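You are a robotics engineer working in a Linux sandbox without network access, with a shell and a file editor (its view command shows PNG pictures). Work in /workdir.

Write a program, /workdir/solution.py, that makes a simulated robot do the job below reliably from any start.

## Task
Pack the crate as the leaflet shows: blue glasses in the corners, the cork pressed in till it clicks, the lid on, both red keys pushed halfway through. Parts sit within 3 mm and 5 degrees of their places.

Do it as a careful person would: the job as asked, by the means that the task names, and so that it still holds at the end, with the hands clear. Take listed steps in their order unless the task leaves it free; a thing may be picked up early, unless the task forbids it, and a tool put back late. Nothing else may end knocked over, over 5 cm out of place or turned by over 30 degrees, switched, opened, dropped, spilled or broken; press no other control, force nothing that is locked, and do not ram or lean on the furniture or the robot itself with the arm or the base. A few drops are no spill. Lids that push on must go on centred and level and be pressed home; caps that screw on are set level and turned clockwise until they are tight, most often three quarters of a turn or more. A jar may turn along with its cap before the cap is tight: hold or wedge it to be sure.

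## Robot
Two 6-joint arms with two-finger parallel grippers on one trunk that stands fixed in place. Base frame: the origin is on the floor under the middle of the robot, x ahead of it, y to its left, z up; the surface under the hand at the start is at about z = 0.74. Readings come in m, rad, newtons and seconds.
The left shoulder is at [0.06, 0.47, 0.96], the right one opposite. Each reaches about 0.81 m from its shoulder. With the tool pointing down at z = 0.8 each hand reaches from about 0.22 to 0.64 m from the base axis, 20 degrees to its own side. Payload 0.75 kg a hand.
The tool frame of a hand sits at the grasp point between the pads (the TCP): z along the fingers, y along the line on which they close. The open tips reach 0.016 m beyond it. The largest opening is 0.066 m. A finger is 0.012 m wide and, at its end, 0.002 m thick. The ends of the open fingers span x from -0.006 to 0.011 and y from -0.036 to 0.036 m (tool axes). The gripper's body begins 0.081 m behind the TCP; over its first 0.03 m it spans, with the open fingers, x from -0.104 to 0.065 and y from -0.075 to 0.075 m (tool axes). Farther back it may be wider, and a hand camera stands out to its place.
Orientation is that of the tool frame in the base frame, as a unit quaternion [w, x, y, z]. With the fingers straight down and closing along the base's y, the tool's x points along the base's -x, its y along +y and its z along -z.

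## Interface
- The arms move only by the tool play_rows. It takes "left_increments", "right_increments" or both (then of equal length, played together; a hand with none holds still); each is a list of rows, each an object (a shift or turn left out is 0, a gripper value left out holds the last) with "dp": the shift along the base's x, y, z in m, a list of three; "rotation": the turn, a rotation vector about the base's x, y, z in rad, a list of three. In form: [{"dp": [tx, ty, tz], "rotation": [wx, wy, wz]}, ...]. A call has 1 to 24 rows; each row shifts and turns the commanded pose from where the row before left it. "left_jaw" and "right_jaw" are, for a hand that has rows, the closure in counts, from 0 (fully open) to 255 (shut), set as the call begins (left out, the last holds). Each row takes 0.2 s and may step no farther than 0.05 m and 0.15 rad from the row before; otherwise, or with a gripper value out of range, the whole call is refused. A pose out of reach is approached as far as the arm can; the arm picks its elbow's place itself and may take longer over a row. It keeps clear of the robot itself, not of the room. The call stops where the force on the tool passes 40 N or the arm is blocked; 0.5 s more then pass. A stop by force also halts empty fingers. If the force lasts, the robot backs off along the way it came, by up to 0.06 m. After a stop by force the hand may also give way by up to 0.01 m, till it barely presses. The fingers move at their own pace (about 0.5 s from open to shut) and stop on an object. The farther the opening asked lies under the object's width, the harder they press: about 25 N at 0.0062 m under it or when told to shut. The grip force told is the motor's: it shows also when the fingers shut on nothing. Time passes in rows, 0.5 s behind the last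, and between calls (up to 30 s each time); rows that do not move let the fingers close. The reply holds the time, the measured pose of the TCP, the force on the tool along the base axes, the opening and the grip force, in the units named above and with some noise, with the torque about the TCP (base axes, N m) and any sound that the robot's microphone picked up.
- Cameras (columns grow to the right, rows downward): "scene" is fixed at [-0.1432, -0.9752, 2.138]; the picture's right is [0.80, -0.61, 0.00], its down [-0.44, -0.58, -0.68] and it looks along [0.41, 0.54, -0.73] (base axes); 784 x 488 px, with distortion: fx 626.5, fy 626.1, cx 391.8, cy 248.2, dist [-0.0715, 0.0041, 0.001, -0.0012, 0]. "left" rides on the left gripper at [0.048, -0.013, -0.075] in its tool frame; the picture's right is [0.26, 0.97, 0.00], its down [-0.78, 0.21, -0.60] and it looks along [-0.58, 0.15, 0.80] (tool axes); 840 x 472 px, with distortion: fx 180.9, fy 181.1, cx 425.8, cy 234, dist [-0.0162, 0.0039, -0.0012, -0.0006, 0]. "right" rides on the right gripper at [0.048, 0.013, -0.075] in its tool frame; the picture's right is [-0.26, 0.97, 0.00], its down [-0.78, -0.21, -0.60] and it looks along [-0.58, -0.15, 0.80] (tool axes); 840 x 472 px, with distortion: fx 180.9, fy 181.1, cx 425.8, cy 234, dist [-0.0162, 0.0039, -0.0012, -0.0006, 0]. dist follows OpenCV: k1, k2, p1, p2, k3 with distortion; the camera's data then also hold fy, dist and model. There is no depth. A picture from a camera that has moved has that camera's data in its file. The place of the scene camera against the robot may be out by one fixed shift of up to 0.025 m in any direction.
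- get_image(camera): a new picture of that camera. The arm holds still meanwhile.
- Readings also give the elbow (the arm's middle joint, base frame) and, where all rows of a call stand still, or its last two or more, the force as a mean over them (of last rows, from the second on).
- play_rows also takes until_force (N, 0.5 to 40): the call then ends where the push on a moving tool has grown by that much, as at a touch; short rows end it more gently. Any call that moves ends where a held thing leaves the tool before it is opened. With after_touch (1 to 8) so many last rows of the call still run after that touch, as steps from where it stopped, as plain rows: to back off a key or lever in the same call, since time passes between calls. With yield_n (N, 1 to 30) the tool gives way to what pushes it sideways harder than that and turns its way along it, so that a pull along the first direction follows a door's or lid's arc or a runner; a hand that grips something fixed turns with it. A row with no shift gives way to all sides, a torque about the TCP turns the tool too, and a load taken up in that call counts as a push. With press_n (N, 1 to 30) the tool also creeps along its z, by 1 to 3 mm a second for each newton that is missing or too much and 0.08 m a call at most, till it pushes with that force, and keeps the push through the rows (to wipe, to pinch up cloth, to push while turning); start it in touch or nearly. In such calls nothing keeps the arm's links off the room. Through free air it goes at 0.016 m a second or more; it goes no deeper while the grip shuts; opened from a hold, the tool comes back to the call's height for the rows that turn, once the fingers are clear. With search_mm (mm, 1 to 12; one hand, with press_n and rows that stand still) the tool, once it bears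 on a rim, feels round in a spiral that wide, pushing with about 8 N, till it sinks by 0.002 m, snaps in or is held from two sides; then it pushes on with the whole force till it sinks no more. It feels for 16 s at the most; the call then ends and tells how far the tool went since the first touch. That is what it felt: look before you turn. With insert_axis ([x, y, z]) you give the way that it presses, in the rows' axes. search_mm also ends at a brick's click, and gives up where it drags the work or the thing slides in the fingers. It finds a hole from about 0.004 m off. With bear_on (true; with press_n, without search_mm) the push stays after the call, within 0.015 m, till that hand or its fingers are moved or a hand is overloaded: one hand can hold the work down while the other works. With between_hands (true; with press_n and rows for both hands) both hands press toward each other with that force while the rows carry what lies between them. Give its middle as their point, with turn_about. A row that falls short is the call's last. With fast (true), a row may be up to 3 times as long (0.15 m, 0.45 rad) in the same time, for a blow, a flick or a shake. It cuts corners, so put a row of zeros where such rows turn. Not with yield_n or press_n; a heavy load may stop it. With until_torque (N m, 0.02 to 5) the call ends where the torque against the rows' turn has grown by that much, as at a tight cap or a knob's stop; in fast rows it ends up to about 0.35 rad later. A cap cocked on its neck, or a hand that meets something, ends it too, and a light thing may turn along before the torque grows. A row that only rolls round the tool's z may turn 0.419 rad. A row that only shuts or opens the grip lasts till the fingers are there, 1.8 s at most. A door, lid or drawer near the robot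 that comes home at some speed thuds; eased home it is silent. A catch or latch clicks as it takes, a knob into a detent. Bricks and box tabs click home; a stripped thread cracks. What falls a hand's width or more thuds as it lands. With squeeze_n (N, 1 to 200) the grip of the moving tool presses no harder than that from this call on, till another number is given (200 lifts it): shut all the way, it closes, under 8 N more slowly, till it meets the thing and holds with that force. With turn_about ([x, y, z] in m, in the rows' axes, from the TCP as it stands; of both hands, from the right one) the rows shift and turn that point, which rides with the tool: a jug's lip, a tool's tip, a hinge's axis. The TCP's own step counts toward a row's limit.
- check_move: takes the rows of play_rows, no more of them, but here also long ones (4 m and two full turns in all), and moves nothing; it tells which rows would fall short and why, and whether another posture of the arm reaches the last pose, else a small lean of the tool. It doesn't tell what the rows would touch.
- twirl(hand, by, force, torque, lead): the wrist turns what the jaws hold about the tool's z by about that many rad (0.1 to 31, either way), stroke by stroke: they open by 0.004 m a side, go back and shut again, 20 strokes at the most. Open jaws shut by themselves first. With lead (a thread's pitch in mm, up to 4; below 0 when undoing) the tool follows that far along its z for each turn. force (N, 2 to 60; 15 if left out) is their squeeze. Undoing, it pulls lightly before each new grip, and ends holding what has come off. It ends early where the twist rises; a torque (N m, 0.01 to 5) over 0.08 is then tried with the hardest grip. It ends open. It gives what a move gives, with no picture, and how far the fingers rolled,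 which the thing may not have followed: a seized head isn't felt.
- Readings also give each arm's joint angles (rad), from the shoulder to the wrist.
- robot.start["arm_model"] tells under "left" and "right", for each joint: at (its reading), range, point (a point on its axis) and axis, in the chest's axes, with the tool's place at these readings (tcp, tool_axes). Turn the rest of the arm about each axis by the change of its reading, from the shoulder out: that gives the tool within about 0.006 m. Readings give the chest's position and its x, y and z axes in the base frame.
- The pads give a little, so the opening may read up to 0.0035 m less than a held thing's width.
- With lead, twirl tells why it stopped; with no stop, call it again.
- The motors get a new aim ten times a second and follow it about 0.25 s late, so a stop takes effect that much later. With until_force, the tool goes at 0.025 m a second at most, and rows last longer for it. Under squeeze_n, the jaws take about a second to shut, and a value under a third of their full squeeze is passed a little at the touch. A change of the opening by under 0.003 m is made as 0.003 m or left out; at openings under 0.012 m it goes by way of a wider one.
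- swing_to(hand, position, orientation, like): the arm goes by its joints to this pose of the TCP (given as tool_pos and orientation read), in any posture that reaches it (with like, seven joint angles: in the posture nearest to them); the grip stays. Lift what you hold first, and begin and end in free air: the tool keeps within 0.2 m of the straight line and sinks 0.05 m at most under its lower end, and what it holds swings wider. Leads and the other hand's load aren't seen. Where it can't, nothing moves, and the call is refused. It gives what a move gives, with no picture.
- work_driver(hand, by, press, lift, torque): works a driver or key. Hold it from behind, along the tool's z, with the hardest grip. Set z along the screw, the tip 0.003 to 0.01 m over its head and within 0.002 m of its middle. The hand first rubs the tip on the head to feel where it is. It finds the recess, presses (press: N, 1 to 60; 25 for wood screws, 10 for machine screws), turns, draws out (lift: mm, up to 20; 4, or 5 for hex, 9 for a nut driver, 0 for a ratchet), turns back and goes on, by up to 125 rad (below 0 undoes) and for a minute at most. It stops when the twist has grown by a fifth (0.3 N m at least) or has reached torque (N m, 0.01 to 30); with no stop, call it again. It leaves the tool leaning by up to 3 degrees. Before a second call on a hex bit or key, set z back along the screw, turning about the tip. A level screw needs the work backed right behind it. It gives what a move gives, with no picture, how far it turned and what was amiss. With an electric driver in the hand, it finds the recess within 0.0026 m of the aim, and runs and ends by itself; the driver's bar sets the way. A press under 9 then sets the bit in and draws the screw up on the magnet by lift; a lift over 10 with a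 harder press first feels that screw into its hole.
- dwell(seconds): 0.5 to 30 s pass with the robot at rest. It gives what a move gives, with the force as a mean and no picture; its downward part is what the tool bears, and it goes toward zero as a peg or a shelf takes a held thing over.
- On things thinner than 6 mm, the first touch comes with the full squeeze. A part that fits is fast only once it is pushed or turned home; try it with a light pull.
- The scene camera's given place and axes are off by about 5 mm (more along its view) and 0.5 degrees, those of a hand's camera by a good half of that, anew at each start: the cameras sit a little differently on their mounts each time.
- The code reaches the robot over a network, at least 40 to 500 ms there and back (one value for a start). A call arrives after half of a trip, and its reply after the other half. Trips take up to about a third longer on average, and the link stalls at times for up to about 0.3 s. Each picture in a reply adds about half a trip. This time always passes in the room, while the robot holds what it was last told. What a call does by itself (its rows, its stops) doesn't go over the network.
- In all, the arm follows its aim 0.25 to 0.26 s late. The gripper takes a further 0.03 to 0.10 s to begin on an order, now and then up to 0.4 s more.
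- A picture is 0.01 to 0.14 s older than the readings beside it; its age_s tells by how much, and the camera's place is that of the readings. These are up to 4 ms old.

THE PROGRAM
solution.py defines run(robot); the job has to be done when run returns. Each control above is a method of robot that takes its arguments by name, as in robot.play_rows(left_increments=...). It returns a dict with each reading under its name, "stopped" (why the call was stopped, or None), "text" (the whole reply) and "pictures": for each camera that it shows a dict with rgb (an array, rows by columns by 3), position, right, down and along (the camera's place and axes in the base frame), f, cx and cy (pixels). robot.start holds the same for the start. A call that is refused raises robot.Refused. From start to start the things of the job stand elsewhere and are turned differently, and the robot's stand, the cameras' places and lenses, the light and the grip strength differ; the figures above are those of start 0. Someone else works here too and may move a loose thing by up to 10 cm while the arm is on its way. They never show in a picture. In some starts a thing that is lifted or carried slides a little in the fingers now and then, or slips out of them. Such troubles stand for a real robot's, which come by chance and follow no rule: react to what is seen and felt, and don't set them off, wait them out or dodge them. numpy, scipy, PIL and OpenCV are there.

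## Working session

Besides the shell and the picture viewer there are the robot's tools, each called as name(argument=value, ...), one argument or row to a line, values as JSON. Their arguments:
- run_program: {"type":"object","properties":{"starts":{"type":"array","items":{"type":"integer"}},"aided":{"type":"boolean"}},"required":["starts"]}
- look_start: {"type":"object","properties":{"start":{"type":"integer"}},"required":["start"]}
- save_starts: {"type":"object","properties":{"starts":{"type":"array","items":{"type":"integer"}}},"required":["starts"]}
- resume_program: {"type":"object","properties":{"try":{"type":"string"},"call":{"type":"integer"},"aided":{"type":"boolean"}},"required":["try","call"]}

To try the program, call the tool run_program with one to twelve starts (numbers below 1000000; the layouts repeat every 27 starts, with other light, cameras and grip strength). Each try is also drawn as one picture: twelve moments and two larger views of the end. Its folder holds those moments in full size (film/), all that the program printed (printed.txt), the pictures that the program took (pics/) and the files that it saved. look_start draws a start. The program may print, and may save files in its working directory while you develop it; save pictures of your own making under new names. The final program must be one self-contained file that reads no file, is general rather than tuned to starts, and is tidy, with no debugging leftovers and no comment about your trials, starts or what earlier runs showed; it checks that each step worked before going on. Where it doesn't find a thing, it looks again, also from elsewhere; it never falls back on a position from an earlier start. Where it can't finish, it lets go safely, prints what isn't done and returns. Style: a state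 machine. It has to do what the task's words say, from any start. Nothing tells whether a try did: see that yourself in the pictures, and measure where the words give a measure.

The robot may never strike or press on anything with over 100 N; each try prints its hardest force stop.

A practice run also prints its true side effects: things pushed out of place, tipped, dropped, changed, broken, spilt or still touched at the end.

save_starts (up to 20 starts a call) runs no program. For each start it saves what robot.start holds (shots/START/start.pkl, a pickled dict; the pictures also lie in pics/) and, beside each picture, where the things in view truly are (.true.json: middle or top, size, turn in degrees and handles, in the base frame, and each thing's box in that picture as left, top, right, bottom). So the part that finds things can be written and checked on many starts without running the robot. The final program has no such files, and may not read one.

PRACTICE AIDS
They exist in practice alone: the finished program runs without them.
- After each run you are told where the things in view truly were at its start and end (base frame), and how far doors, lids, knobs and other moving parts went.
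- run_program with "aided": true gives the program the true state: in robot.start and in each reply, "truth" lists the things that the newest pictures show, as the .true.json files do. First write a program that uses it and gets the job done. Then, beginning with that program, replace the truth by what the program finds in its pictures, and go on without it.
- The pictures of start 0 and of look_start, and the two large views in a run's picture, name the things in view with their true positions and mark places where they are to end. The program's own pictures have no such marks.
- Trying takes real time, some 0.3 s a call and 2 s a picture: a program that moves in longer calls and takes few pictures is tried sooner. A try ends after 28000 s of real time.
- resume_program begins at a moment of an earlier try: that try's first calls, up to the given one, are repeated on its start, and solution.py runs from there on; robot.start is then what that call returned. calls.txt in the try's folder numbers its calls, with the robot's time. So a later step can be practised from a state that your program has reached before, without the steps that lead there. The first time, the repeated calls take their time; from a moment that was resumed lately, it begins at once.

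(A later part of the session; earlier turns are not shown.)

```bash
cd /workdir && cat src/d_models.py src/e_arm.py src/f_calib.py
```

```text
# ---------------------------------------------------------------- the things, in millimetres

FLOOR, WALL_TOP, POST_SHOULDER, LID_TOP, POST_TOP = 7.5, 51.0, 81.0, 89.0, 115.7
PITCH, TENON, CORK_SEAT = 55.0, 94.5, 49.2
BOARD, RAIL_TOP, RACK_SLOTS, TRAY_FLOOR = 8.0, 22.7, -11.6 + 34 * np.arange(4), 4.0


def crate_shape():
    """Origin under its middle; the posts stand on its y axis."""
    wall, chamfer, hole = WALL_TOP, POST_TOP - 4.2, 106.3
    solids = [box((-90, 90), (-90, 90), (0, FLOOR))]
    edges = stack(rectangle(90, 90, 0), rectangle(90, 90, wall)) + stack(rectangle(81, 81, FLOOR), rectangle(81, 81, wall))
    for a, b in product((-1, 1), repeat=2):
        for at in (b * PITCH / 2 - 1.9, b * PITCH / 2 + 1.9):
            edges += [((81 * a, at, 10), (81 * a, at, 46)), ((at, 81 * a, 10), (at, 81 * a, 46))]
        near, far = (30 * a, 90 * b), (30 * a, 99 * b)
        edges += loop([(*far, 0), (*far, POST_SHOULDER), (*near, POST_SHOULDER), (*near, wall)])[:3]
        for y in (90 * b, 99 * b):
            edges += [((15 * a, y, POST_SHOULDER), (30 * a, y, POST_SHOULDER)), ((15 * a, y, POST_SHOULDER), (15 * a, y, chamfer))]
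    for b in (-1, 1):
        post, top = (90 * b, 99 * b), rectangle(13, 2.5, POST_TOP, (0, TENON * b))
        solids += [box((-90, 90), (81 * b, 90 * b), (0, wall)), box((81 * b, 90 * b), (-90, 90), (0, wall)),
                   box((-30, 30), post, (0, POST_SHOULDER)), box((-15, 15), post, (0, LID_TOP)),
                   box((-15, -6.4), post, (0, chamfer)), box((6.4, 15), post, (0, chamfer)),
                   [*box((-15, 15), post, (hole, chamfer)), *top]]
        edges += loop(top) + [((-30, 99 * b, 0), (30, 99 * b, 0))]
        for y in post:
            edges += loop([(-6.4, y, LID_TOP), (6.4, y, LID_TOP), (6.4, y, hole), (-6.4, y, hole)]) + [((-15, y, chamfer), (15, y, chamfer))]
    return Shape(solids, edges)


def divider_shape(slots_up):
    """Origin under its middle; it runs along its y axis."""
    half = [(23.8, 42), (25.7, 35), (25.7, 20.5), (29.3, 20.5), (29.3, 35), (31.2, 42), (81.5, 42), (84, 35), (84, 7), (81.5, 0)]
    profile = [(y, z if slots_up else 42 - z) for y, z in half + [(-y, z) for y, z in half[::-1]]]
    faces = [[(x, y, z) for y, z in profile] for x in (-1.5, 1.5)]
    return Shape([faces[0] + faces[1]], loop(faces[0]) + loop(faces[1]))


def rack_shape():
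    """Origin under the middle of its board; the rails run along its y axis."""
    solids, edges = [box((-103.5, 103.5), (-109, 109), (0, BOARD))], stack(rectangle(103.5, 109, 0), rectangle(103.5, 109, BOARD))
    for x, b in product(RACK_SLOTS, (-1, 1)):
        solids.append(box((x + 2.4 * b, x + 8 * b), (-70, 70), (BOARD, RAIL_TOP)))
        edges += loop(rectangle(2.8, 70, RAIL_TOP, (x + 5.2 * b, 0))) + [((x + 8 * b, -70, BOARD), (x + 8 * b, 70, BOARD))]
    return Shape(solids, edges)


def lid_shape():
    """Origin under its middle; the slots lie on its y axis."""
    edges = stack(rectangle(90.2, 112.2, 0), rectangle(90.2, 112.2, 7.8)) + stack(rectangle(49.8, 8.8, 8), rectangle(49.6, 8.6, 33.6))
    for b in (-1, 1):
        edges += loop(rectangle(15.8, 5.2, 7.8, (0, TENON * b)))
    return Shape([box((-90, 90), (-112, 112), (0, 7.8)), box((-49.6, 49.6), (-8.6, 8.6), (0, 33.6))], edges)


def key_shape():
    """Origin at its middle; it runs along its y axis."""
    loops = [[(a * x, y, b * z) for a, b in ((1, 1), (-1, 1), (-1, -1), (1, -1))]
             for x, y, z in ((4, -27, 6), (6, -20, 8), (6, 20, 8), (4, 27, 6))]
    return Shape([np.concatenate(loops)], stack(*loops))


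def leaflet_shape():
    """Origin at the middle of its foot; it leans back along its x axis."""
    sheet = [(height * np.sin(0.5), y, 1 + height * np.cos(0.5)) for y, height in ((-210, 0), (210, 0), (210, 297), (-210, 297))]
    return Shape([sheet + [(145, y, z) for y in (-210, 210) for z in (0, 260)]], loop(sheet))


def joined(parts):
    """One shape of several, each with a pose."""
    return Shape([apply(pose, corners) / MM for shape, pose in parts for corners in shape.corners],
                 np.concatenate([apply(pose, shape.edges) / MM for shape, pose in parts]))


CRATE, RACK, LID, KEY, LEAFLET = crate_shape(), rack_shape(), lid_shape(), key_shape(), leaflet_shape()
TRAY = Shape([box((70 * a, 73 * a), (-140, 140), (0, 12)) for a in (-1, 1)] + [box((-73, 73), (137 * a, 140 * a), (0, 12)) for a in (-1, 1)]
             + [box((-73, 73), (-140, 140), (0, TRAY_FLOOR))])
SLOTS_UP, SLOTS_DOWN = divider_shape(True), divider_shape(False)
FLASK = Round([[(23.3, 0), (23.3, 34.5), (12.4, 46)], [(12.4, 46), (12.4, 57.2)]], [(23.3, 0), (23.3, 34.5), (12.4, 57.2), (9.4, 57.2)])
CORKED = Round([[(23.3, 0), (23.3, 34.5), (12.4, 46)], [(12.4, 46), (12.4, 69.2)]], [(23.3, 0), (23.3, 34.5), (12.4, 57.2), (12.4, 69.2)])
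CORK = Round([[(8, 0), (8.8, 8)], [(12.4, 8), (12.4, 20)]], [(8, 0), (12.4, 8), (12.4, 20)])
GLASS = Round([[(18, 0), (21.2, 70)]], [(21.2, 70), (18.9, 70), (15, 7.8), (18, 0)], opaque=False)

FINGER_POINTS = np.array([
    (10.8, -0.3, 14.8), (-1.1, -0.4, 15.1), (-23.7, 5.7, -48.4), (8.5, 1.8, 14.7), (19.3, 24.2, -38.4), (2.3, 1.5, -2.5),
    (-16.6, 6.6, -56.0), (10.4, 5.6, -43.8), (15.0, 7.1, -56.0), (18.8, 7.8, -59.0), (18.8, 7.8, -70.4), (19.2, 25.9, -59.1),
    (19.0, 26.1, -70.4), (-18.1, 7.1, -60.0), (-18.1, 7.0, -70.5), (12.0, 7.6, -62.3), (0.2, 7.4, -62.3), (-11.4, 7.2, -62.3)])
KNUCKLE = np.array([(24 + 6.5 * np.cos(a), y, -52.5 + 7 * np.sin(a)) for a in np.arange(10) * np.pi / 5 for y in (7, 26.5)])
BLADE = np.array([*box((-1.5, 11), (0, 2), (15.5,)), (21.5, 5, -38), (21.5, 25, -38), (-26, 6, -50), *box((-32,), (9, 26), (-52,)),
                  *box((-22, 21), (8, 26), (-72,))])
PAD = np.array([5, 0, 12]) * MM
HAND_BODY = Shape([box((-24, 18), (-76, 76), (-98, -70)), box((-42, 31), (-25, 25), (-145, -90)), box((18, 66), (-24, 24), (-94, -71)),
                   [*box((-112, -42), (-23, 23), (-140,)), (-112, 23, -100), (-112, -23, -100), *box((-100, -58), (-23, 23), (-94,))],
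                   box((-36, 36), (-36, 36), (-225, -145))])


def both_fingers(points, opening):
    """The points of the finger on the +y side, and their mirror image, at an opening in metres."""
    points = np.asarray(points, float) + (0, opening / MM / 2, 0)
    return [points, points * (1, -1, 1)]


def finger_marks(points=FINGER_POINTS):
    """The fingers' edges and screw holes that their own camera sees."""
    edges = [points[[a, b]] for a, b in ((0, 1), (1, 2), (3, 4), (5, 6), (5, 7), (6, 8), (9, 10), (11, 12), (13, 14))]
    return edges + [edge for centre in points[15:] for edge in loop(centre + circle(1.15, 0, 6)[:, [0, 2, 1]])]


@lru_cache(maxsize=None)
def fingers(millimetres):
    """Both fingers at an opening, as solids."""
    return Shape(both_fingers(BLADE, millimetres * MM) + both_fingers(KNUCKLE, millimetres * MM))


def marked_fingers(opening, points=FINGER_POINTS):
    """Both fingers at an opening, with the marks by which the camera's mounting is measured."""
    solids = both_fingers(KNUCKLE * (0.95, 1, 1), opening) + both_fingers(box((-17, 19), (8.6, 25), (-70, -60)), opening)
    return Shape(solids, np.concatenate(both_fingers(finger_marks(points), opening)))
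# ---------------------------------------------------------------- arms

UPPER_ARM, ELBOW_OFFSET, FOREARM, WRIST = 0.30594, 0.1974, 0.3, 0.1997
JOINT_LOW = np.array([-3.0, -1.7, 0.3, -2.6, 0.15, -2.9])
JOINT_HIGH = np.array([3.0, 1.205, 3.0, 2.6, 2.1, 2.9])
TURNABOUT = np.array([1, 1, 3, 2, 2, 2]) * MM
STIFFNESS = np.array([240, 240, 200, 140, 140, 100])
FULL_OPENING = 0.066
FLICK = np.array([0, 0, 0, 0, 0, 0.017])  # more than the dead band of the robot's own solver, which then solves anew


def about_z(angle):
    c, s = np.cos(angle), np.sin(angle)
    return np.array([[c, -s, 0], [s, c, 0], [0, 0, 1]])


def about_y(angle):
    c, s = np.cos(angle), np.sin(angle)
    return np.array([[c, 0, s], [0, 1, 0], [-s, 0, c]])


def pointing(heading, lean=0.0, roll=0.0):
    """Tool axes: fingers down, leaning towards the heading, then rolled about themselves."""
    return about_z(heading) @ about_y(np.pi - lean) @ about_z(roll)


class Arm:
    """One arm. It takes and gives true poses; the motors' readings and soft joints stay inside."""

    def __init__(self, robot, hand):
        self.robot, self.hand = robot, hand
        self.side = 1 if hand == "left" else -1
        self.shoulder = np.array([0.06, 0.47 * self.side, 0.96])
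        self.signs = np.array([-1, 1, 1, -1, 1, -1]) if hand == "left" else np.ones(6)
        self.errors = np.zeros(9)
        axes = np.array([[0.256 * self.side, 0.96666, 0], [-0.7759, 0.20527 * self.side, -0.5965], [-0.5765, 0.1531 * self.side, 0.8026]])
        self.mount = frame((0.048, -0.013 * self.side, -0.075), turn(turn_of(axes.T)))
        self.learnt = np.zeros((2, 6))
        self.slack = np.zeros(6)
        self.aim = self.view = None
        self.calls = 0  # since the robot's aim was last known exactly; it drifts a little with each
        self.heard, self.gentle = "", False
        self._read(robot.start)
        self.told_mount = inverse(self._forward(self.joints)) @ View(robot.start["pictures"][hand]).pose

    # -- kinematics

    def _forward(self, joints):
        waist = about_z(joints[0])
        forearm = waist @ about_y(joints[1] + joints[2])
        axes = forearm @ about_z(joints[3]) @ about_y(joints[4]) @ about_z(joints[5])
        upper = waist @ about_y(joints[1] + ELBOW_OFFSET)[:, 2]
        return frame(self.shoulder + UPPER_ARM * upper + FOREARM * forearm[:, 2] + WRIST * axes[:, 2], axes)

    def _jacobian(self, joints, point=(0, 0, 0)):
        here = self._forward(joints) @ frame(point)
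        return np.array([difference(self._forward(joints + step) @ frame(point), here) for step in np.eye(6) * 1e-5]).T / 1e-5

    def pose_at(self, joints, errors=None):
        """The tool's true pose at these readings; `errors` are joint offsets and the stand's shift."""
        errors = self.errors if errors is None else errors
        return shifted(self._forward(joints + errors[:6]), errors[6:])

    @property
    def pose(self):
        return self.pose_at(self.joints)

    def stretch(self, pose):
        """Distance from the shoulder to the wrist."""
        return size(pose[:3, 3] - WRIST * pose[:3, 2] - self.shoulder - self.errors[6:])

    def solve(self, pose, reach=0.603):
        """The readings at which the tool truly has this pose, or None."""
        wrist = pose[:3, 3] - WRIST * pose[:3, 2] - self.shoulder - self.errors[6:]
        span = size(wrist)
        if not 0.12 < span < reach:
            return None
        waist, slope = np.arctan2(wrist[1], wrist[0]), np.arccos(wrist[2] / span)
        upper = slope - np.arccos((UPPER_ARM**2 + span**2 - FOREARM**2) / (2 * UPPER_ARM * span)) - ELBOW_OFFSET
        fore = slope + np.arccos((FOREARM**2 + span**2 - UPPER_ARM**2) / (2 * FOREARM * span))
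        rest = (about_z(waist) @ about_y(fore)).T @ pose[:3, :3]
        angles = np.arctan2(rest[1, 2], rest[0, 2]), np.arccos(np.clip(rest[2, 2], -1, 1)), np.arctan2(rest[2, 1], -rest[2, 0])
        joints = np.array([waist, upper, fore - upper, *angles]) - self.errors[:6]
        return joints if (joints > JOINT_LOW).all() and (joints < JOINT_HIGH).all() else None

    def strain(self, pose):
        """How awkward a pose is: 0 for an easy one, infinite for one out of reach."""
        joints, stretch = self.solve(pose, 0.6), self.stretch(pose)
        if joints is None or stretch < 0.27 or joints[4] < 0.25:
            return np.inf
        excess = [(stretch - 0.56) / 0.025, (0.38 - stretch) / 0.05, (0.9 - joints[4]) / 0.4, (abs(joints[5]) - 1.6) / 1.0]
        return (np.clip(excess, 0, None) ** 2).sum()

    def heading(self, point):
        return np.arctan2(point[1] - self.shoulder[1], point[0] - self.shoulder[0])

    # -- soft joints

    def _read(self, reply):
        joints = np.delete(reply[self.hand + "_joint angles"], 2) * self.signs
        miss = reply[self.hand + "_tool_pos"] - self._forward(joints)[:3, 3]
        self.joints = joints + np.linalg.pinv(self._jacobian(joints)[:3], 0.05) @ miss
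        self.opening = reply[self.hand + "_grip_width"]
        self.force = np.array(reply[self.hand + "_force"])
        self.heard += str(reply.get("heard") or "")
        self.reply = reply

    def _lag(self, joints, slack):
        """How far the aim must lead each joint; `slack` is -1 or 1 for a joint that moves that way."""
        forearm = FOREARM * np.sin(joints[1] + joints[2])
        wrist = UPPER_ARM * np.sin(joints[1] + ELBOW_OFFSET) + forearm
        back = np.array([-2.7, -3.6 - 85 * wrist, -6.6 - 25 * forearm, -2.5, -5, -3]) * MM + self.learnt[0]
        ahead = np.array([2.9, 8 - 25 * wrist, 1, 2.3, 1, 3.2]) * MM + self.learnt[1]
        return (back + ahead) / 2 + slack * (ahead - back) / 2

    def _send(self, aims, **options):
        """Plays the aims as rows, split where one would be too long."""
        rows = []
        for aim in aims:
            step = difference(self._forward(aim), self._forward(self.aim))
            count = int(max(size(step[:3]) / 0.049, size(step[3:]) / 0.147)) + 1
            rows += [{"dp": (step[:3] / count).tolist(), "rotation": (step[3:] / count).tolist()}] * count
            self.aim = aim
        for first in range(0, len(rows), 24):
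            self._read(self.robot.play_rows(**{self.hand + "_increments": rows[first:first + 24]}, **options))
            self.calls += 1
            if self.reply["stopped"]:
                self.slack = np.zeros(6)
                self.aim = self.joints + self._lag(self.joints, self.slack)
                raise Trouble(f"the {self.hand} arm was stopped: {self.reply['stopped']}")

    def follow(self, path, free=True):
        """Goes along a list of readings, leading each joint by its lag."""
        before, aims, travel = self.joints, [], np.zeros(6)
        extra = self.aim - before - self._lag(before, self.slack)
        for joints in path:
            step = joints - before
            travel = np.where(step * travel < 0, 0, travel) + step
            slack = (self.slack + step / TURNABOUT).clip(-1, 1)
            if not aims and abs(slack - self.slack)[1] > 0.7:
                aims += [before + self._lag(before, 0.85 * slack) + extra] * 2
            extra = extra * np.exp(-abs(step) / 0.04)
            self.slack, before = slack, joints
            aims.append(joints + self._lag(joints, slack) + extra)
        self._send(aims + aims[-1:])
        self.short = size(difference(self.pose_at(path[-1]), self.pose)[:3])
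        if self.short > 0.025:
            self.swing(self.joints)
            raise Trouble(f"the {self.hand} arm fell short")
        if free and abs(travel[1]) > 0.05:
            self.learnt[int(travel[1] > 0), 1] += 0.4 * np.clip(path[-1][1] - self.joints[1], -0.02, 0.02)

    def line(self, pose, pace=0.015, free=True):
        """Moves the tool straight to a pose, by `pace` a row."""
        here = self.pose
        step = difference(pose, here)
        count = int(max(size(step[:3]) / pace, size(step[3:]) / (5 * pace))) + 1
        path = [self.solve(stepped(here, step * (k + 1) / count), 0.6055) for k in range(count)]
        if any(joints is None for joints in path):
            raise Trouble(f"the {self.hand} arm cannot go straight there")
        self.follow(path, free)

    def sweep(self, start, goal):
        """Readings on the way between two sets of them, eased at both ends."""
        step = difference(self.pose_at(goal), self.pose_at(start))
        count = int(max(size(step[:3]) / 0.028, size(step[3:]) / 0.1, size(goal - start) / 0.13)) + 2
        share = np.arange(1, count + 1) / count
        return list(start + np.outer(share - np.sin(2 * np.pi * share) / 14, goal - start))

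    def creep(self, pose, point, across=0.9 * MM, lever=0.03):
        """Comes down onto a pose in small steps, unless held up, while the wrist takes out the sideways miss at a point of the tool."""
        scale, owed = np.array([1, 1, 0.1]), 0
        for _ in range(12):
            here = self.pose @ frame(point)
            miss = difference(pose @ frame(point), here)
            if miss[2] > -1.2 * MM and size(miss[:2]) + lever * abs(miss[5]) < across or owed > 8 * MM:
                break
            slopes = self._jacobian(self.joints + self.errors[:6], point)
            onward = np.r_[miss[:2] * (size(miss[:2]) > 3 * MM), np.clip(miss[2] + 0.8 * MM, -2.5 * MM, 0), 0, 0, 0]
            step = np.linalg.solve(slopes.T @ slopes + 0.02**2 * np.eye(6), slopes.T @ onward)
            wrist, wanted = slopes[[0, 1, 5], 3:] * scale[:, None], (miss - onward)[[0, 1, 5]] * scale
            step[3:] += 0.6 * np.linalg.solve(wrist.T @ wrist + 0.03**2 * np.eye(3), wrist.T @ wanted).clip(-0.02, 0.02)
            aim = self.aim + step
            self._send([aim - FLICK, aim, aim])
            owed = max(owed + apply(self.pose, point)[2] - here[2, 3] - onward[2], 0)
            across += 0.05 * MM

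    def press(self, force, point):
        """Bears straight down at a point of the tool for a moment."""
        rest = self.aim
        give = -force * self._jacobian(self.joints + self.errors[:6], point)[2] / STIFFNESS
        self._send([rest + give * share for share in (*np.arange(1, 9) / 8, 1, 1, 1, 0.6, 0.3, 0, 0)])

    def swing(self, joints):
        """Lets the robot swing the arm through free air, which also makes its aim known."""
        aim = joints + self._lag(joints, 0)
        pose, like = self._forward(aim), np.insert(aim * self.signs, 2, 0)
        quaternion = np.roll(Rotation.from_matrix(pose[:3, :3]).as_quat(), 1)
        self._read(self.robot.swing_to(hand=self.hand, position=pose[:3, 3].tolist(), orientation=quaternion.tolist(), like=like.tolist()))
        self.aim, self.slack, self.calls = aim, np.zeros(6), 0

    def jaws(self, opening, gently=False):
        options = {self.hand + "_jaw": int(np.clip(round(255 * (1 - opening / FULL_OPENING)), 0, 255))}
        if gently != self.gentle:
            options["squeeze_n"], self.gentle = 10 if gently else 200, gently
        self._send([self.aim] * (8 if gently else 4), **options)

    def grips(self, width):
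        return max(width - 4.5 * MM, 0.6 * MM) < self.opening < width + 3.5 * MM and self.reply[self.hand + "_finger_force"] > 3

    # -- camera

    def look(self):
        view = View(self.robot.get_image(camera=self.hand)["pictures"][self.hand])
        crept = difference(view.pose @ inverse(self.told_mount), self._forward(self.joints))
        self.joints = self.joints + np.linalg.pinv(self._jacobian(self.joints), 0.01) @ crept
        self.view = self.place_view(view, self.joints, self.opening)
        return view

    def place_view(self, view, joints, opening):
        """Gives a view its camera's pose, as far as the arm's errors are known by now."""
        view.arm, view.joints, view.opening = self, joints, opening
        view.pose = self.pose_at(joints) @ self.mount
        view.screens = [(fingers(round(opening / MM)), inverse(self.mount))]
        return view
# ---------------------------------------------------------------- calibration

Sighting = namedtuple("Sighting", "arm joints seen root landmark")


def refit(sights, spread, starts, reaches=(6, 3, 2.5)):
    """The best edge fit of a hunt's sights from several starting points."""
    def scene(x):
        return [(view, shape, outer @ nudge(x) @ inner, others) for view, shape, outer, inner, others in sights]
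    fits = [Fit(scene, spread, start).refine(reaches[:-1]) for start in starts]
    return max(fits, key=lambda fit: fit.support).refine(reaches[-1:])


def measure_mount(arm, views):
    """Finds where the camera truly sits on the gripper, from the fingers in its pictures."""
    shape = marked_fingers(arm.opening)
    for view in views:
        view.screens = []
    sights = [(view, shape, inverse(arm.mount), np.eye(4), ()) for view in views]
    spread = np.r_[[3 * MM] * 3, [0.25 * DEG] * 3]
    fit = refit(sights, spread, hunt(sights, spread)[[0, 4, 12]])
    if fit.support > 0.45:
        lopsided = np.array([0.25 * MM, -0.35 * MM * arm.side, 0, -0.05 * DEG * arm.side, -0.2 * DEG, 0])
        arm.mount = nudge(lopsided) @ inverse(nudge(fit.x)) @ arm.mount
    return fit


class Calibration:
    """Finds both arms' joint offsets from their pictures of things that stand level and still."""

    SPREAD = np.r_[np.array([1, 1, 1, 4, 4, 4]) * DEG, [10 * MM] * 3]

    def __init__(self, arms):
        self.arms, self.sightings, self.landmarks = arms, [], []

    def locate(self, view, shape, pose, spread, tint=None, others=()):
        """A sighting's numbers: the shape's pose in the camera's axes, and the root of its weight."""
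        pivot = inverse(view.arm.mount)
        sights = [(view, shape, pivot, inverse(view.pose @ pivot) @ pose, others)]
        fit = refit(sights, 2 * spread + np.r_[[4 * MM] * 3, [2 * DEG] * 3], hunt(sights, spread, tint)[[0, 8]])
        floor = np.diag(np.r_[[0.4 * MM] * 3, [0.1 * DEG] * 3] ** 2)
        root = np.linalg.cholesky(np.linalg.inv(fit.covariance + floor)).T
        return nudge(fit.x) @ sights[0][3], root, fit

    def add(self, view, seen, root):
        """Enters a sighting of the newest landmark."""
        self.sightings.append(Sighting(view.arm, view.joints, seen, root, len(self.landmarks) - 1))
        self.solve()

    def solve(self):
        arms = list(self.arms)

        def places(x):
            return [stepped(pose, [*step[:2], 0, 0, 0, step[2]]) for pose, step in zip(self.landmarks, x[18:].reshape(-1, 3))]

        def misses(x):
            poses = places(x)
            errors = {arm: x[9 * k:9 * k + 9] for k, arm in enumerate(arms)}
            gaps = [s.root @ difference(inverse(s.arm.pose_at(s.joints, errors[s.arm])) @ poses[s.landmark] @ inverse(s.seen), np.eye(4))
                    for s in self.sightings]
            return np.r_[np.ravel(gaps), x[:18] / np.tile(self.SPREAD, 2), x[18:]]

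        start = np.r_[arms[0].errors, arms[1].errors, np.zeros(3 * len(self.landmarks))]
        result = least_squares(misses, start, x_scale=0.01, loss="soft_l1", f_scale=2.0, max_nfev=15)
        self.landmarks = places(result.x)
        for k, arm in enumerate(arms):
            arm.errors = result.x[9 * k:9 * k + 9]
```

```bash
cd /workdir && cat src/g_world.py
```

```text
# ---------------------------------------------------------------- what stands on the table

WOOD, BROWN = Tint(29, 14, 0.27, 0.12), Tint(19, 18, 0.14, 0.08)
RED, GREEN, BLUE, ORANGE = Tint(3, 11, 0.38, 0.15), Tint(130, 22, 0.3, 0.1), Tint(228, 22, 0.25, 0.15), Tint(22, 14, 0.42, 0.25)


def resting(shape, degrees):
    """The pose in which a shape, tipped about its y axis, touches a level top with its middle over the origin."""
    pose = frame(rotation=about_y(degrees * DEG))
    return shifted(pose, -apply(pose, shape.middle) * (1, 1, 0) - apply(pose, shape.vertices)[:, 2].min() * EZ)


def is_tipped(pose):
    return tilt_of(pose) > 25 * DEG


def nearest_alike(kind, pose, like):
    """Of the poses that fill a place, the one turned most nearly like another."""
    angle = yaw_of(inverse(pose) @ like)
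    return pose @ flat(0, 0, 0, angle - wrap(angle, kind.period) if kind.period else angle)


def squared(kind, pose):
    """Of the poses that look the same, one that is upright or tipped about its y axis."""
    if kind.shape is KEY and pose[2, 2] < 0:
        pose = pose @ frame(rotation=about_y(np.pi))
    downward = frame(rotation=about_y(np.pi / 2 if pose[2, 2] > -0.9 else np.pi))
    return nearest_alike(kind, pose, downward) if is_tipped(pose) else pose


class Kind:
    """A sort of thing. `period` is the turn after which it looks the same, 0 if round; `tips` are the tilts at which it can lie.

    `proof` is the least support of its edges, and the least share of its tint, at which it counts as found.
    `doubles` are the turns about its middle by which a fit may be wrong and still look nearly right.
    """

    def __init__(self, name, shape, tint, period, tips=(), wobble=0.7 * DEG, proof=(0.44, 0), tight=False, doubles=((180, 0, 0),)):
        self.name, self.shape, self.tint, self.period = name, shape, tint, period
        self.wobble, self.proof, self.tight = wobble, proof, tight
        self.rests = [resting(shape, degrees) for degrees in (0, *tips)]
        self.doubles = [frame(shape.middle, turn(np.array(degrees) * DEG)) @ frame(-shape.middle) for degrees in doubles]

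    def guesses(self, pose):
        return [pose] + [squared(self, pose @ double) for double in self.doubles]


class Kinds:
    crate = Kind("crate", CRATE, WOOD, np.pi, doubles=[(0, 0, 90)])
    rack = Kind("rack", RACK, WOOD, 2 * np.pi, doubles=[(0, 0, 90), (0, 0, 180), (0, 0, -90)])
    tray = Kind("tray", TRAY, None, np.pi)
    leaflet = Kind("leaflet", LEAFLET, None, 2 * np.pi)
    slots_up = Kind("divider with its slots up", SLOTS_UP, None, np.pi, [45, 90], 2 * DEG, (0.64, 0), tight=True)
    slots_down = Kind("divider with its slots down", SLOTS_DOWN, None, np.pi, [45, 90], 2 * DEG, (0.64, 0), tight=True)
    flask = Kind("flask", FLASK, GREEN, 0, [90], 8 * DEG)
    corked = Kind("corked flask", CORKED, GREEN, 0, [90], 4 * DEG)
    cork = Kind("cork", CORK, BROWN, 0, [61, 90], 4 * DEG, (0.57, 0.7))
    blue = Kind("blue glass", GLASS, BLUE, 0, [87.4])
    orange = Kind("orange glass", GLASS, ORANGE, 0, [87.4])
    lid = Kind("lid", LID, WOOD, np.pi, proof=(0.58, 0), tight=True, doubles=[(0, 0, 90)])
    key = Kind("key", KEY, RED, np.pi, [90], 7 * DEG, (0.56, 0.88), doubles=[(0, 90, 0)])


Part = namedtuple("Part", "shape pose")


class Thing:
    """One thing, at a pose relative to what carries it: an arm, another thing or the room."""

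    def __init__(self, kind, local, parent=None):
        self.kind, self.shape, self.local, self.parent = kind, kind.shape, local, parent
        self.grasp = None  # how it was last taken
        self.place = None  # the place in the crate that it fills

    @property
    def pose(self):
        return self.local if self.parent is None else self.parent.pose @ self.local

    @property
    def middle(self):
        return apply(self.pose, self.shape.middle)

    @property
    def tight(self):
        """Whether it sits in the slots of another thing."""
        return self.kind.tight and isinstance(self.parent, Thing) and tilt_of(self.local) < 6 * DEG

    def put(self, pose, parent=None):
        self.local, self.parent = pose if parent is None else inverse(parent.pose) @ pose, parent


def gap(shape, pose, other, other_pose, most):
    """The distance between two shapes, up to `most`."""
    between = inverse(pose) @ other_pose
    if size(apply(between, other.middle) - shape.middle) < shape.radius + other.radius + most:
        for solid, points in ((shape, apply(between, other.wire)), (other, apply(inverse(between), shape.wire))):
            points = points[((points > solid.low - most) & (points < solid.high + most)).all(1)]
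            if len(points):
                most = min(most, solid.distance(points).min())
    return most


def foot(shape, pose):
    """The height of a shape's lowest point."""
    return apply(pose, shape.vertices)[:, 2].min()


def shown(view, shape, pose, others):
    """The share of a shape that a view shows."""
    return view.shows(apply(inverse(view.pose) @ pose, shape.cloud[0]), in_view(view, others)).mean()


def in_view(view, things):
    """Things as shapes with poses in a camera's axes."""
    back = inverse(view.pose)
    return [(thing.shape, back @ thing.pose) for thing in things]


Match = namedtuple("Match", "pose support tint count view")


def merit(match):
    return match.support * min(match.tint + 0.3, 1)


class Chart(Picture):
    """The table seen from straight above, pieced together from views."""

    CELL, CORNER, CELLS = 3 * MM, np.array([0.15, -0.66]), (250, 440)

    def __init__(self, views, level=TABLE + 16 * MM):
        self.level, self.places = level, self.CORNER + self.CELL * np.moveaxis(np.indices(self.CELLS), 0, -1)
        points = np.dstack([self.places, np.full(self.CELLS, level)]).reshape(-1, 3)
        colour, total = np.full((len(points), 3), 5e-7), np.full(len(points), 1e-6)
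        for view in views:
            seen = apply(inverse(view.pose), points)
            weight = ((view.pose[2, 3] - level) / (seen * seen).sum(1)) ** 4
            good = weight > 0.5
            good[good] = view.shows(seen[good])
            colour += (weight * good)[:, None] * view.sample(view.project(seen).reshape(*self.CELLS, 2)).reshape(-1, 3)
            total += weight * good
        super().__init__((colour / total[:, None]).reshape(*self.CELLS, 3).astype(np.float32))

    def footprint(self, points, middle, cells):
        """The outline of points, filled, in a picture whose corner lies at `middle` less half its size."""
        image = np.zeros(cells, np.uint8)
        corners = ((points[:, :2] - middle) / self.CELL + np.array(cells) // 2)[:, ::-1]
        cv2.fillConvexPoly(image, cv2.convexHull((corners * 16).round().astype(np.int32)), 255, cv2.LINE_AA, 4)
        return image.astype(np.float32) / 255

    def seeds(self, kind, rest, taken, count, over=()):
        """Poses at which the chart has the kind's tint and outline: away from the taken things, and over some others."""
        yaws = np.arange(0, np.pi if is_tipped(rest) else kind.period + 1e-9, 10 * DEG)
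        free = np.ones(self.CELLS, np.float32)
        for thing in (*taken, *over):
            covered = self.footprint(apply(thing.pose, thing.shape.vertices), self.places[self.CELLS[0] // 2, self.CELLS[1] // 2], self.CELLS)
            free *= covered if thing in over else 1 - covered
        stain, grain, scores = self.stain(kind.tint or WOOD) * free, self.grain(0.7) * free[..., None], []
        for yaw in yaws:
            inner = self.footprint(apply(flat(0, 0, 0, yaw) @ rest, kind.shape.vertices), 0, [2 * int(kind.shape.radius / self.CELL) + 13] * 2)
            outer = cv2.dilate(inner, np.ones((9, 9))) - cv2.dilate(inner, np.ones((3, 3)))
            rim = Picture(np.dstack([inner] * 3)).grain(0.7)
            rim = rim / np.linalg.norm(rim, axis=2).sum()
            scores.append(cv2.filter2D(stain, -1, inner / inner.sum() - 0.6 * outer / outer.sum())
                          + sum(cv2.filter2D(grain[..., k], -1, 1.5 * rim[..., k]) for k in range(2)))
        scores, seeds = np.array(scores), []
        while len(seeds) < count and scores.max() > 0.3:
            k, row, column = np.unravel_index(scores.argmax(), scores.shape)
            seeds.append(flat(*self.places[row, column], yaw=yaws[k]) @ rest)
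            near = np.linalg.norm(self.places - self.places[row, column], axis=2) < 0.8 * kind.shape.radius
            scores[:, near] = 0
        return seeds


class World:
    """The things that have been found."""

    def __init__(self):
        self.things = []

    def all(self, *kinds):
        return [thing for thing in self.things if thing.kind in kinds]

    def one(self, kind):
        return next(iter(self.all(kind)), None)

    def add(self, kind, pose, parent=None):
        self.things.append(Thing(kind, pose, parent))
        return self.things[-1]

    def apart_from(self, *things):
        return [thing for thing in self.things if thing not in things]

    def load(self, arm):
        return next((thing for thing in self.things if thing.parent is arm), None)

    def missing(self, places):
        """How many things of each kind have yet to be found for these places, the largest kinds first."""
        kinds = sorted({place.kind for place in places}, key=lambda kind: (-kind.shape.radius, kind.name))
        counts = {kind: sum(place.kind is kind for place in places) - sum(not thing.place for thing in self.all(kind)) for kind in kinds}
        return {kind: count for kind, count in counts.items() if count > 0}

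    def under(self, point):
        """The crate or the rack, if a point lies over it."""
        return next((base for base in self.all(Kinds.crate, Kinds.rack) if (abs(apply(inverse(base.pose), point)[:2]) < base.shape.high[:2]).all()), None)

    def whole(self, thing, without=None):
        """A thing and those that sit tightly in it, and a kind for what they make together."""
        group = [thing] + [other for other in self.things if other.parent is thing and other.tight and other is not without]
        kind = copy(thing.kind)
        if group[1:]:
            kind.shape = joined([(thing.shape, np.eye(4))] + [(other.shape, other.local) for other in group[1:]])
        return group, kind

    def match(self, kind, pose, views, spread, others, most=4):
        """Fits a thing near a pose to the views that show it best."""
        centre = frame(apply(pose, kind.shape.middle))
        sights = []
        for view in views:
            back, share = inverse(view.pose), shown(view, kind.shape, pose, others)
            if share > 0.15:
                sight = view, kind.shape, back @ centre, inverse(centre) @ pose, in_view(view, others)
                sights.append((share / size(centre[:3, 3] - view.pose[:3, 3]) ** 2, sight))
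        sights = [sight for _, sight in sorted(sights, key=lambda entry: -entry[0])[:most]]
        if not sights:
            return Match(pose, 0.0, 0.0, 0, None)
        fit = refit(sights, 1.5 * spread, hunt(sights, spread, kind.tint, 300)[[0, 6]], (4, 2.5, 2))
        pose = centre @ nudge(fit.x) @ inverse(centre) @ pose
        tint = 1.0
        if kind.tint:
            patches = [(Patch(view, shape, kind.tint, outer @ nudge(fit.x) @ inner, around), outer @ nudge(fit.x) @ inner) for view, shape, outer, inner, around in sights]
            tint = np.average([patch.means(seen[None])[0][0] for patch, seen in patches], weights=[patch.share + 1e-6 for patch, _ in patches])
        return Match(pose, fit.support, tint, fit.count, sights[0][0])

    def candidates(self, kind, chart, views, count, others, hints=(), rough=False):
        """Matches of an upright kind at hinted poses or apart from other things, best first. Rough views are uncalibrated, and used singly."""
        big = kind.shape.radius > 0.05
        taken = [thing for thing in others if (big or thing.kind not in (Kinds.rack, Kinds.tray)) and not isinstance(thing.parent, Arm)]
        spread = np.array([7 * MM, 7 * MM, 2.5 * MM, kind.wobble, kind.wobble, 6 * DEG if kind.period else 0.1 * DEG])
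        spread += rough * np.array([2 * MM, 2 * MM, 5 * MM, 2.5 * DEG, 2.5 * DEG, 0])
        most = 1 if rough else 4
        matches = [self.match(kind, hint, views, spread, others, most) for hint in hints]
        for seed in chart.seeds(kind, kind.rests[0], taken, count) if kind.tint else ():
            seed[2, 3] += TRAY_FLOOR * MM * (kind.shape is GLASS) + BOARD * MM * (not big and bool(self.under(seed[:3, 3])))
            matches += [self.match(kind, guess, views, spread, others, most) for guess in (kind.guesses(seed) if kind.period else [seed])]
        if matches and big and kind.tint:
            matches += [self.match(kind, guess, views, spread / 2, others, most) for guess in kind.guesses(max(matches, key=merit).pose)]
        return sorted(matches, key=merit, reverse=True)

    def fallen(self, kind, chart, views, count):
        """Matches of a kind that lies anyhow, at about the chart's level, best first. They rest on something, and show well."""
        ground, matches = chart.level - 16 * MM, []
        taken = [thing for thing in self.things if thing.kind is kind or foot(thing.shape, thing.pose) < chart.level < thing.middle[2] - 4 * MM]
        for rest in kind.rests:
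            for seed in chart.seeds(kind, rest, taken, count, self.all(Kinds.crate) if ground > TABLE + MM else ()):
                seed[2, 3] += ground - TABLE + 4 * MM
                for guess in [seed, seed @ inverse(rest) @ flat(0, 0, 0, np.pi) @ rest] if is_tipped(rest) else kind.guesses(seed):
                    match = self.match(kind, guess, views, np.repeat([8 * MM, 12 * DEG], 3), self.things)
                    matches.append(self.match(kind, match.pose, views, np.repeat([3 * MM, 4 * DEG], 3), self.things))

        def plausible(pose):
            space = min([foot(kind.shape, pose) - TABLE] + [gap(kind.shape, pose, other.shape, other.pose, 0.02) for other in self.things])
            return -6 * MM < space < 8 * MM and max(shown(view, kind.shape, pose, self.things) for view in views) > 0.6

        return sorted((match for match in matches if match.count > 40 and plausible(match.pose)), key=merit, reverse=True)
```

```bash
cd /workdir && cat src/h_plan.py
```

```text
# ---------------------------------------------------------------- grasps and plans

CRUISE = TABLE + 0.13
Grasp = namedtuple("Grasp", "pose held width opening cost edgewise", defaults=[False])
Place = namedtuple("Place", "kind pose entry")
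Plan = namedtuple("Plan", "cost arm thing grasp goal place")


def grasps_at(points, headings, leans, width, opening, cost=0.0, twist=0.0, base=np.eye(4)):
    """Tool poses in a thing's axes, and its pose in the tool's once the fingers have shut and turned it by `twist`.

    Lengths are in millimetres and angles in degrees.
    """
    def tool(point, heading, lean):
        axes = pointing(heading * DEG, lean * DEG)
        return base @ frame(np.array(point) * MM - axes @ PAD, axes)

    return [Grasp(tool(point, heading + twist, lean), inverse(tool(point, heading, lean)), width * MM, opening * MM, cost + ((lean - 5) / 25) ** 2)
            for point, heading, lean in product(points, headings, leans)]


def grasps_of(thing):
    """The ways to hold a thing for its place, deep in the fingers if there is room."""
    kind, all_round = thing.kind, range(0, 360, 15)
    if kind is Kinds.key:
        return grasps_at([(0, -17, 0), (0, 17, 0)], (90, -90), range(-20, 50, 10), 12, 30) if thing.pose[2, 2] > 0.7 else []
    if kind is Kinds.crate:
        return grasps_at([(-85.5, 0, 39), (85.5, 0, 39)], (90, -90), range(0, 45, 10), 9, 28)
    if kind is Kinds.rack:
        return grasps_at([(x, 0, 17) for x in RACK_SLOTS], (90, -90), range(0, 35, 10), 16, 28)
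    if kind is Kinds.lid:
        return [grasp for twist, along in product(range(-36, 37, 12), (-10, 0, 10))
                for grasp in grasps_at([(along, 0, 23)], (0, 180), range(0, 54, 4), 18, 40 + abs(twist) / 2, (twist / 15) ** 2 + abs(along) / 4, twist)]
    if kind in (Kinds.flask, Kinds.corked):
        return grasps_at([(0, 0, 52.5)], all_round, range(0, 25, 10), 24.8, 44)
    if kind is Kinds.cork:
        return grasps_at([(0, 0, 15)], all_round, range(0, 25, 10), 24.8, 42)
    if kind.shape is GLASS:
        return [grasp for height, opening, cost in ((50, 56, 0), (58, 56, 3), (58, 49, 5))
                for grasp in grasps_at([(0, 0, height)], all_round, range(0, 45, 10), 40.5, opening, cost)]
    return [grasp for height, cost in ((25, 0), (30, 2)) for grasp in grasps_at([(0, 0, height)], (90, -90), range(-20, 45, 10), 3, 20, cost)]


def rough_grasps_of(thing):
    """The ways to hold a thing from above however it lies; they serve to move it somewhere handier, or to turn it over."""
    kind, tilt, leans = thing.kind, np.arctan2(-thing.pose[2, 0], thing.pose[2, 2]), range(-45, 55, 5)
    if kind is Kinds.key:
        upright = thing.pose[2, 2] > 0.7
        base = np.eye(4) if upright else frame(rotation=about_y(-np.pi / 2))
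        grasps = grasps_at([(0, 0, 2)], (0, 180), leans, 54, 66, 0.5, base=base)
        for twist in range(-45, 46, 15):
            grasps += grasps_at([(0, 0, 0)], (90, -90), range(0, 55, 5), 12 if upright else 16, 32 + abs(twist) / 3, (twist / 25) ** 2, twist, base)
        return grasps
    if not is_tipped(thing.pose) or kind is Kinds.lid:
        return grasps_at([(0, 0, 15)], range(0, 360, 15), range(0, 45, 10), 24.8, 42) if kind is Kinds.cork else grasps_of(thing)
    if kind.period:
        base = frame(kind.shape.middle, about_y(-np.pi / 2))
        return [grasp._replace(edgewise=True) for along, lean in product((-44, 44), range(0, 45, 10))
                for grasp in grasps_at([(0, along, 2 + 5 * np.sin(lean * DEG))], (90, -90), [lean], 42, 56, lean / 8, base=base)]
    girths = ([(24, 38, 0.3), (36, 39, 0), (48, 40, 0.3), (58, 41, 1)] if kind.shape is GLASS
              else [(14, 24.8, 0)] if kind is Kinds.cork else [(24, 46.6, 0), (52, 24.8, 2)])
    return [grasp for (height, width, cost), (spare, tight) in product(girths, ((15, 0), (7, 2)))
            for grasp in grasps_at([(0, 0, 0)], (0, 180), leans, width, width + spare, cost + tight, base=frame(height * MM * EZ, about_y(-tilt)))]


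def places_in_crate():
    """What goes where, in the leaflet's order. `entry` leads from a place to where the part comes free."""
    def place(kind, x, y, z, entry, yaw=0.0):
        return Place(kind, flat(x * MM, y * MM, z * MM, yaw), np.array(entry) * MM)

    over_walls = (0, 0, WALL_TOP - FLOOR)
    return [*(place(Kinds.slots_up, a * PITCH / 2, 0, FLOOR, over_walls) for a in (1, -1)),
            *(place(Kinds.slots_down, 0, a * PITCH / 2, FLOOR, over_walls, np.pi / 2) for a in (-1, 1)),
            place(Kinds.flask, 0, 0, FLOOR, over_walls),
            place(Kinds.cork, 0, 0, FLOOR + CORK_SEAT, (0, 0, 8)),
            *(place(Kinds.blue, a * PITCH, b * PITCH, FLOOR, over_walls) for b, a in product((1, -1), repeat=2)),
            *(place(Kinds.orange, a * PITCH, b * PITCH, FLOOR, over_walls) for a, b in ((0, 1), (1, 0), (0, -1), (-1, 0))),
            place(Kinds.lid, 0, 0, POST_SHOULDER, (0, 0, POST_TOP - POST_SHOULDER)),
            *(place(Kinds.key, 0, a * TENON, LID_TOP + 8, (0, -a * 35, 0)) for a in (-1, 1))]


def alike(kind, pose):
    """The poses in which a thing fills the same place."""
    return [pose @ flat(0, 0, 0, yaw) for yaw in np.arange(0, 2 * np.pi - 1e-6, kind.period or 15 * DEG)]


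def clearance(tool, opening, things, level=TABLE, most=8 * MM):
    """The room round a hand. Its body must keep farther off than its fingers."""
    for shape, spare in ((fingers(round(opening / MM)), 0), (HAND_BODY, 6 * MM)):
        most = min(most, foot(shape, tool) - level - 2 * spare + 2 * MM)
        for thing in things:
            if most > 0:
                most = gap(shape, tool, thing.shape, thing.pose, most + spare) - spare
    return most


def upward(tool):
    """The way up that keeps a thing midway between the fingers."""
    return unit(EZ - tool[2, 1] * tool[:3, 1])


def hand_at(pose, opening):
    return [Part(fingers(round(opening / MM)), pose), Part(HAND_BODY, pose)]


def release_opening(grasp, place):
    """How far the fingers open to let go; in the crate there is little room."""
    return max(grasp.width + 7 * MM, 14 * MM) if place else grasp.opening


class Planner:
    """Picks the arm and the grasp by which a thing gets to one of several poses with the most ease and room."""

    def __init__(self, arms, world):
        self.arms, self.world = arms, world
        self.shunned = []  # arms and tool poses with which a grasp has failed

    def station(self, arm, tool, opening, offsets, things, level=TABLE):
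        """The cost of being at a pose and at some offsets from it."""
        poses = [shifted(tool, offset) for offset in ((0, 0, 0), *offsets)]
        strain = max(arm.strain(pose) for pose in poses)
        room = min(clearance(pose, opening, things, level) for pose in poses) if np.isfinite(strain) else 0
        return strain + (8 * MM / room - 1) if room > 1.2 * MM else np.inf

    def pick(self, arm, thing, grasp):
        """The cost of getting the fingers round a thing. As a last resort they may roll a toppled neighbour aside."""
        tool = thing.pose @ grasp.pose
        if gap(HAND_BODY, tool, thing.shape, thing.pose, 4 * MM) < 4 * MM:
            return np.inf
        others, turned = self.world.apart_from(thing), tool @ grasp.held
        jostles = size(difference(turned, thing.pose)[3:]) > DEG and any(
            gap(thing.shape, turned, other.shape, other.pose, 2 * MM) < 2 * MM for other in others if other is not thing.parent)
        firm = [other for other in others if other.kind.period or not is_tipped(other.pose)]
        holder = hand_at(thing.parent.pose, thing.parent.opening) if thing.parent in self.arms else []
        level, above = min(foot(thing.shape, thing.pose), TABLE), [0.03 * upward(tool)]
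        cost = self.station(arm, tool, grasp.opening, above, others + holder, level)
        if np.isinf(cost) and firm != others and clearance(shifted(tool, 9 * MM * EZ), grasp.opening, others, level) > 0:
            cost = 10 + self.station(arm, tool, grasp.opening, above, firm + holder, level)
        return cost + 4 * jostles

    def plan(self, thing, goals, grasps, place=None):
        """The best plan, or None. `goals` are pairs of a pose and its own cost. A held thing is taken over only with the grasps given."""
        options = [(0, 0, arm, thing.grasp._replace(held=thing.local)) for arm in self.arms if thing.parent is arm]
        for arm, grasp in product([arm for arm in self.arms if not self.world.load(arm)], grasps):
            tool = thing.pose @ grasp.pose
            cost = grasp.cost + sum(2 for other, pose in self.shunned if other is arm and size(difference(pose, tool)[3:]) < 25 * DEG)
            options.append((cost + arm.strain(tool), cost, arm, grasp))
        others = [other for other in self.world.apart_from(thing) if other.parent is not thing]
        entry = self.world.one(Kinds.crate).pose[:3, :3] @ place.entry if place else np.zeros(3)
        way_in = [entry + 0.025 * EZ, entry] + [entry / 3, entry * 2 / 3] * bool(size(entry) > 2 * entry[2])
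        best, known, poses = Plan(np.inf, *[None] * 5), {}, np.reshape([goal for goal, _ in goals], (-1, 4, 4))
        for bound, cost, arm, grasp in sorted(options, key=lambda option: option[0]):
            if bound >= best.cost:
                break
            ends, opening = poses @ inverse(grasp.held), release_opening(grasp, place)
            sound = np.flatnonzero((ends[:, 2, 2] < -0.4) & (abs(ends[:, 2, 1]) < np.where(poses[:, 2, 3] > CRUISE, 0.8, 0.3)))
            if len(sound) and thing.parent is not arm:
                cost += self.pick(arm, thing, grasp)
            for end, (goal, extra) in ((ends[k], goals[k]) for k in sound):
                if cost + extra < best.cost:
                    key = (arm, opening, (end.round(3) + 0.0).tobytes())
                    if key not in known:
                        known[key] = self.station(arm, end, opening, way_in, others)
                    if cost + extra + known[key] < best.cost:
                        best = Plan(cost + extra + known[key], arm, thing, grasp, goal, place)
        return best if best.arm else None


# ---------------------------------------------------------------- getting about


class Pilot:
    """Moves the hands over the things on the table, and takes pictures."""

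    def __init__(self, arms, world):
        self.arms, self.world = arms, world

    def other(self, arm):
        return self.arms[self.arms[0] is arm]

    def parts(self, arm, pose):
        """The hand and its load as shapes, with the tool at a pose."""
        load = self.world.load(arm)
        return hand_at(pose, arm.opening) + ([Part(load.shape, pose @ load.local)] if load else [])

    def lowest(self, arm, pose):
        """The lowest point of the hand and its load, which may hang a little askew."""
        load = self.world.load(arm)
        heights = [foot(*part) for part in self.parts(arm, pose)]
        return min(*heights, heights[-1] - 0.1 * load.shape.radius if load else np.inf)

    def room(self, arm, pose, most):
        """The distance from a hand and its load to the other hand and the leaflet."""
        other = self.other(arm)
        around = self.parts(other, other.pose) + [(thing.shape, thing.pose) for thing in self.world.all(Kinds.leaflet)]
        return min(gap(*part, *obstacle, most) for part in self.parts(arm, pose) for obstacle in around)

    def raised(self, arm, pose, reach=0.596):
        """A pose lifted clear of everything on the table, and drawn in where that takes it out of reach."""
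        pose = shifted(pose, max(CRUISE - self.lowest(arm, pose), 0) * EZ)
        outward = unit((apply(pose, -WRIST * EZ) - arm.shoulder) * (1, 1, 0))
        return shifted(pose, -1.1 * max(arm.stretch(pose) - reach, 0) * outward)

    def rise(self, arm):
        pose = self.raised(arm, arm.pose)
        if pose[2, 3] > arm.pose[2, 3] + 8 * MM:
            arm.line(pose, 0.02)

    def route(self, arm, goal):
        """The readings on a way over to above the goal, and the room that it leaves."""
        start, goal, routes = arm.pose, self.raised(arm, goal), []
        for via in ([], [start], [goal], [start, goal]):
            stops = [arm.solve(pose, 0.605) for pose in [self.raised(arm, pose, 0.48) for pose in via] + [goal]]
            if any(joints is None for joints in stops):
                continue
            path = [joints for a, b in zip([arm.joints] + stops, stops) for joints in arm.sweep(a, b)]
            lifted = [arm.solve(self.raised(arm, arm.pose_at(joints), 0.6), 0.605) for joints in path]
            path = [old if new is None or size(new - old) > 0.5 else new for old, new in zip(path, lifted)]
            routes.append((min(self.room(arm, arm.pose_at(joints), 25 * MM) for joints in path), path))
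            if routes[-1][0] >= min(self.room(arm, start, 25 * MM), self.room(arm, goal, 25 * MM)) - 1 * MM:
                break
        return max(routes, key=lambda route: route[0], default=(0, None))

    def travel(self, arm, goal, insist=True):
        """Goes up, and over to above the goal; the other hand makes way if need be."""
        self.rise(arm)
        if arm.calls > 25:
            arm.swing(arm.joints)
        room, path = self.route(arm, goal)
        if room < 10 * MM and insist:
            self.park(self.other(arm), False)
            room, path = self.route(arm, goal)
        if room <= 0:
            raise Trouble(f"there is no free way for the {arm.hand} hand")
        arm.follow(path)

    def home(self, arm):
        """The pose in which a hand waits; a load stays level."""
        lean = np.arccos(-arm.pose[2, 2]) if self.world.load(arm) else 10 * DEG
        return frame((0.39 + 0.1 * np.sin(lean - 10 * DEG), 0.45 * arm.side, 0.98), pointing(0, lean))

    def park(self, arm, insist=True):
        if size(difference(self.home(arm), arm.pose)[:3]) > 0.03:
            self.travel(arm, self.home(arm), insist)

    def viewpoint(self, arm, target, distance, turned=0.0, roll=0.0, aside=0.0):
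        """A pose from which the camera sees a point, as steeply and from as near that distance as may be."""
        best = None
        for lean, factor, extra in product(np.arange(10, 55, 5) * DEG, (1, 1.13, 1.27, 1.42, 1.6), (0, -0.3, 0.3)):
            axes = pointing(arm.heading(target) + turned + extra, lean, roll)
            pose = frame(target - axes @ (arm.mount[:3, 3] + factor * distance * unit(np.array([-0.1, np.tan(aside), 1]))), axes)
            cost = lean / (15 * DEG) + 6 * (factor - 1) + 2 * abs(extra) + 0.5 * arm.strain(pose)
            if cost < (best[0] if best else np.inf) and self.lowest(arm, pose) > CRUISE and self.room(arm, pose, 0.03) >= 0.03:
                best = cost, pose

    def post(self, arm, thing, tools):
        """Takes an idle hand to where it best sees what the other one holds at the first of some poses."""
        worker, view = self.other(arm), copy(arm.view)
        busy = [part for tool in tools for part in self.parts(worker, tool)]
        pose = tools[0] @ thing.local
        target = apply(pose, thing.shape.middle)
        hiding = busy[:2] + [(other.shape, other.pose) for other in self.world.things if size(other.middle - target) < 0.15 and other is not thing]
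        view.screens = [(fingers(round(arm.opening / MM)), inverse(arm.mount))]
        own = unit(target - apply(tools[0], worker.mount[:3, 3]))

        def worth(tool):
            strain, back = arm.strain(tool), inverse(tool @ arm.mount)
            if strain > 3 or (abs(view.project(apply(back, target)) - view.centre + (0, 100)) > (330, 110)).any():
                return 0
            count = Trace(view, thing.shape, back @ pose, [(shape, back @ at) for shape, at in hiding], 4.0).count
            return count * (1.1 - (own @ unit(target - inverse(back)[:3, 3])) ** 2) / (1 + 0.1 * strain)

        options = [(1.4 * worth(arm.pose), arm.pose)]
        for bearing, distance, aside, lean in product(np.arange(-150, 151, 20) * DEG, (0.17, 0.21, 0.25, 0.29), (-1, 0, 1), (15 * DEG, 40 * DEG)):
            bearing += arm.heading(target)
            axes = pointing(bearing + aside * 50 * DEG, lean)
            tool = self.raised(arm, frame(target - distance * about_z(bearing)[:, 0] - axes @ arm.mount[:3, 3], axes))
            options.append((worth(tool), tool))
        for value, tool in sorted(options, key=lambda option: -option[0]):
            if value > 0 and min(gap(*part, *obstacle, 0.035) for part in self.parts(arm, tool) for obstacle in busy) >= 0.035:
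                if tool is options[0][1]:
                    return True
                room, path = self.route(arm, tool)
                if room >= 20 * MM:
                    arm.follow(path)
                    return True
        return False

    def look(self, arm):
        view, other = arm.look(), self.other(arm)
        view.screens += [(shape, inverse(view.pose) @ pose) for shape, pose in self.parts(other, other.pose)[:2]]
        return view

    def look_at(self, arm, target, distance, *angles):
        """A list of one view of a point, or of none if no pose gives one."""
        self.park(self.other(arm))
        pose = self.viewpoint(arm, np.array(target), distance, *angles)
        if pose is None:
            return []
        self.travel(arm, pose)
        return [self.look(arm)]
```

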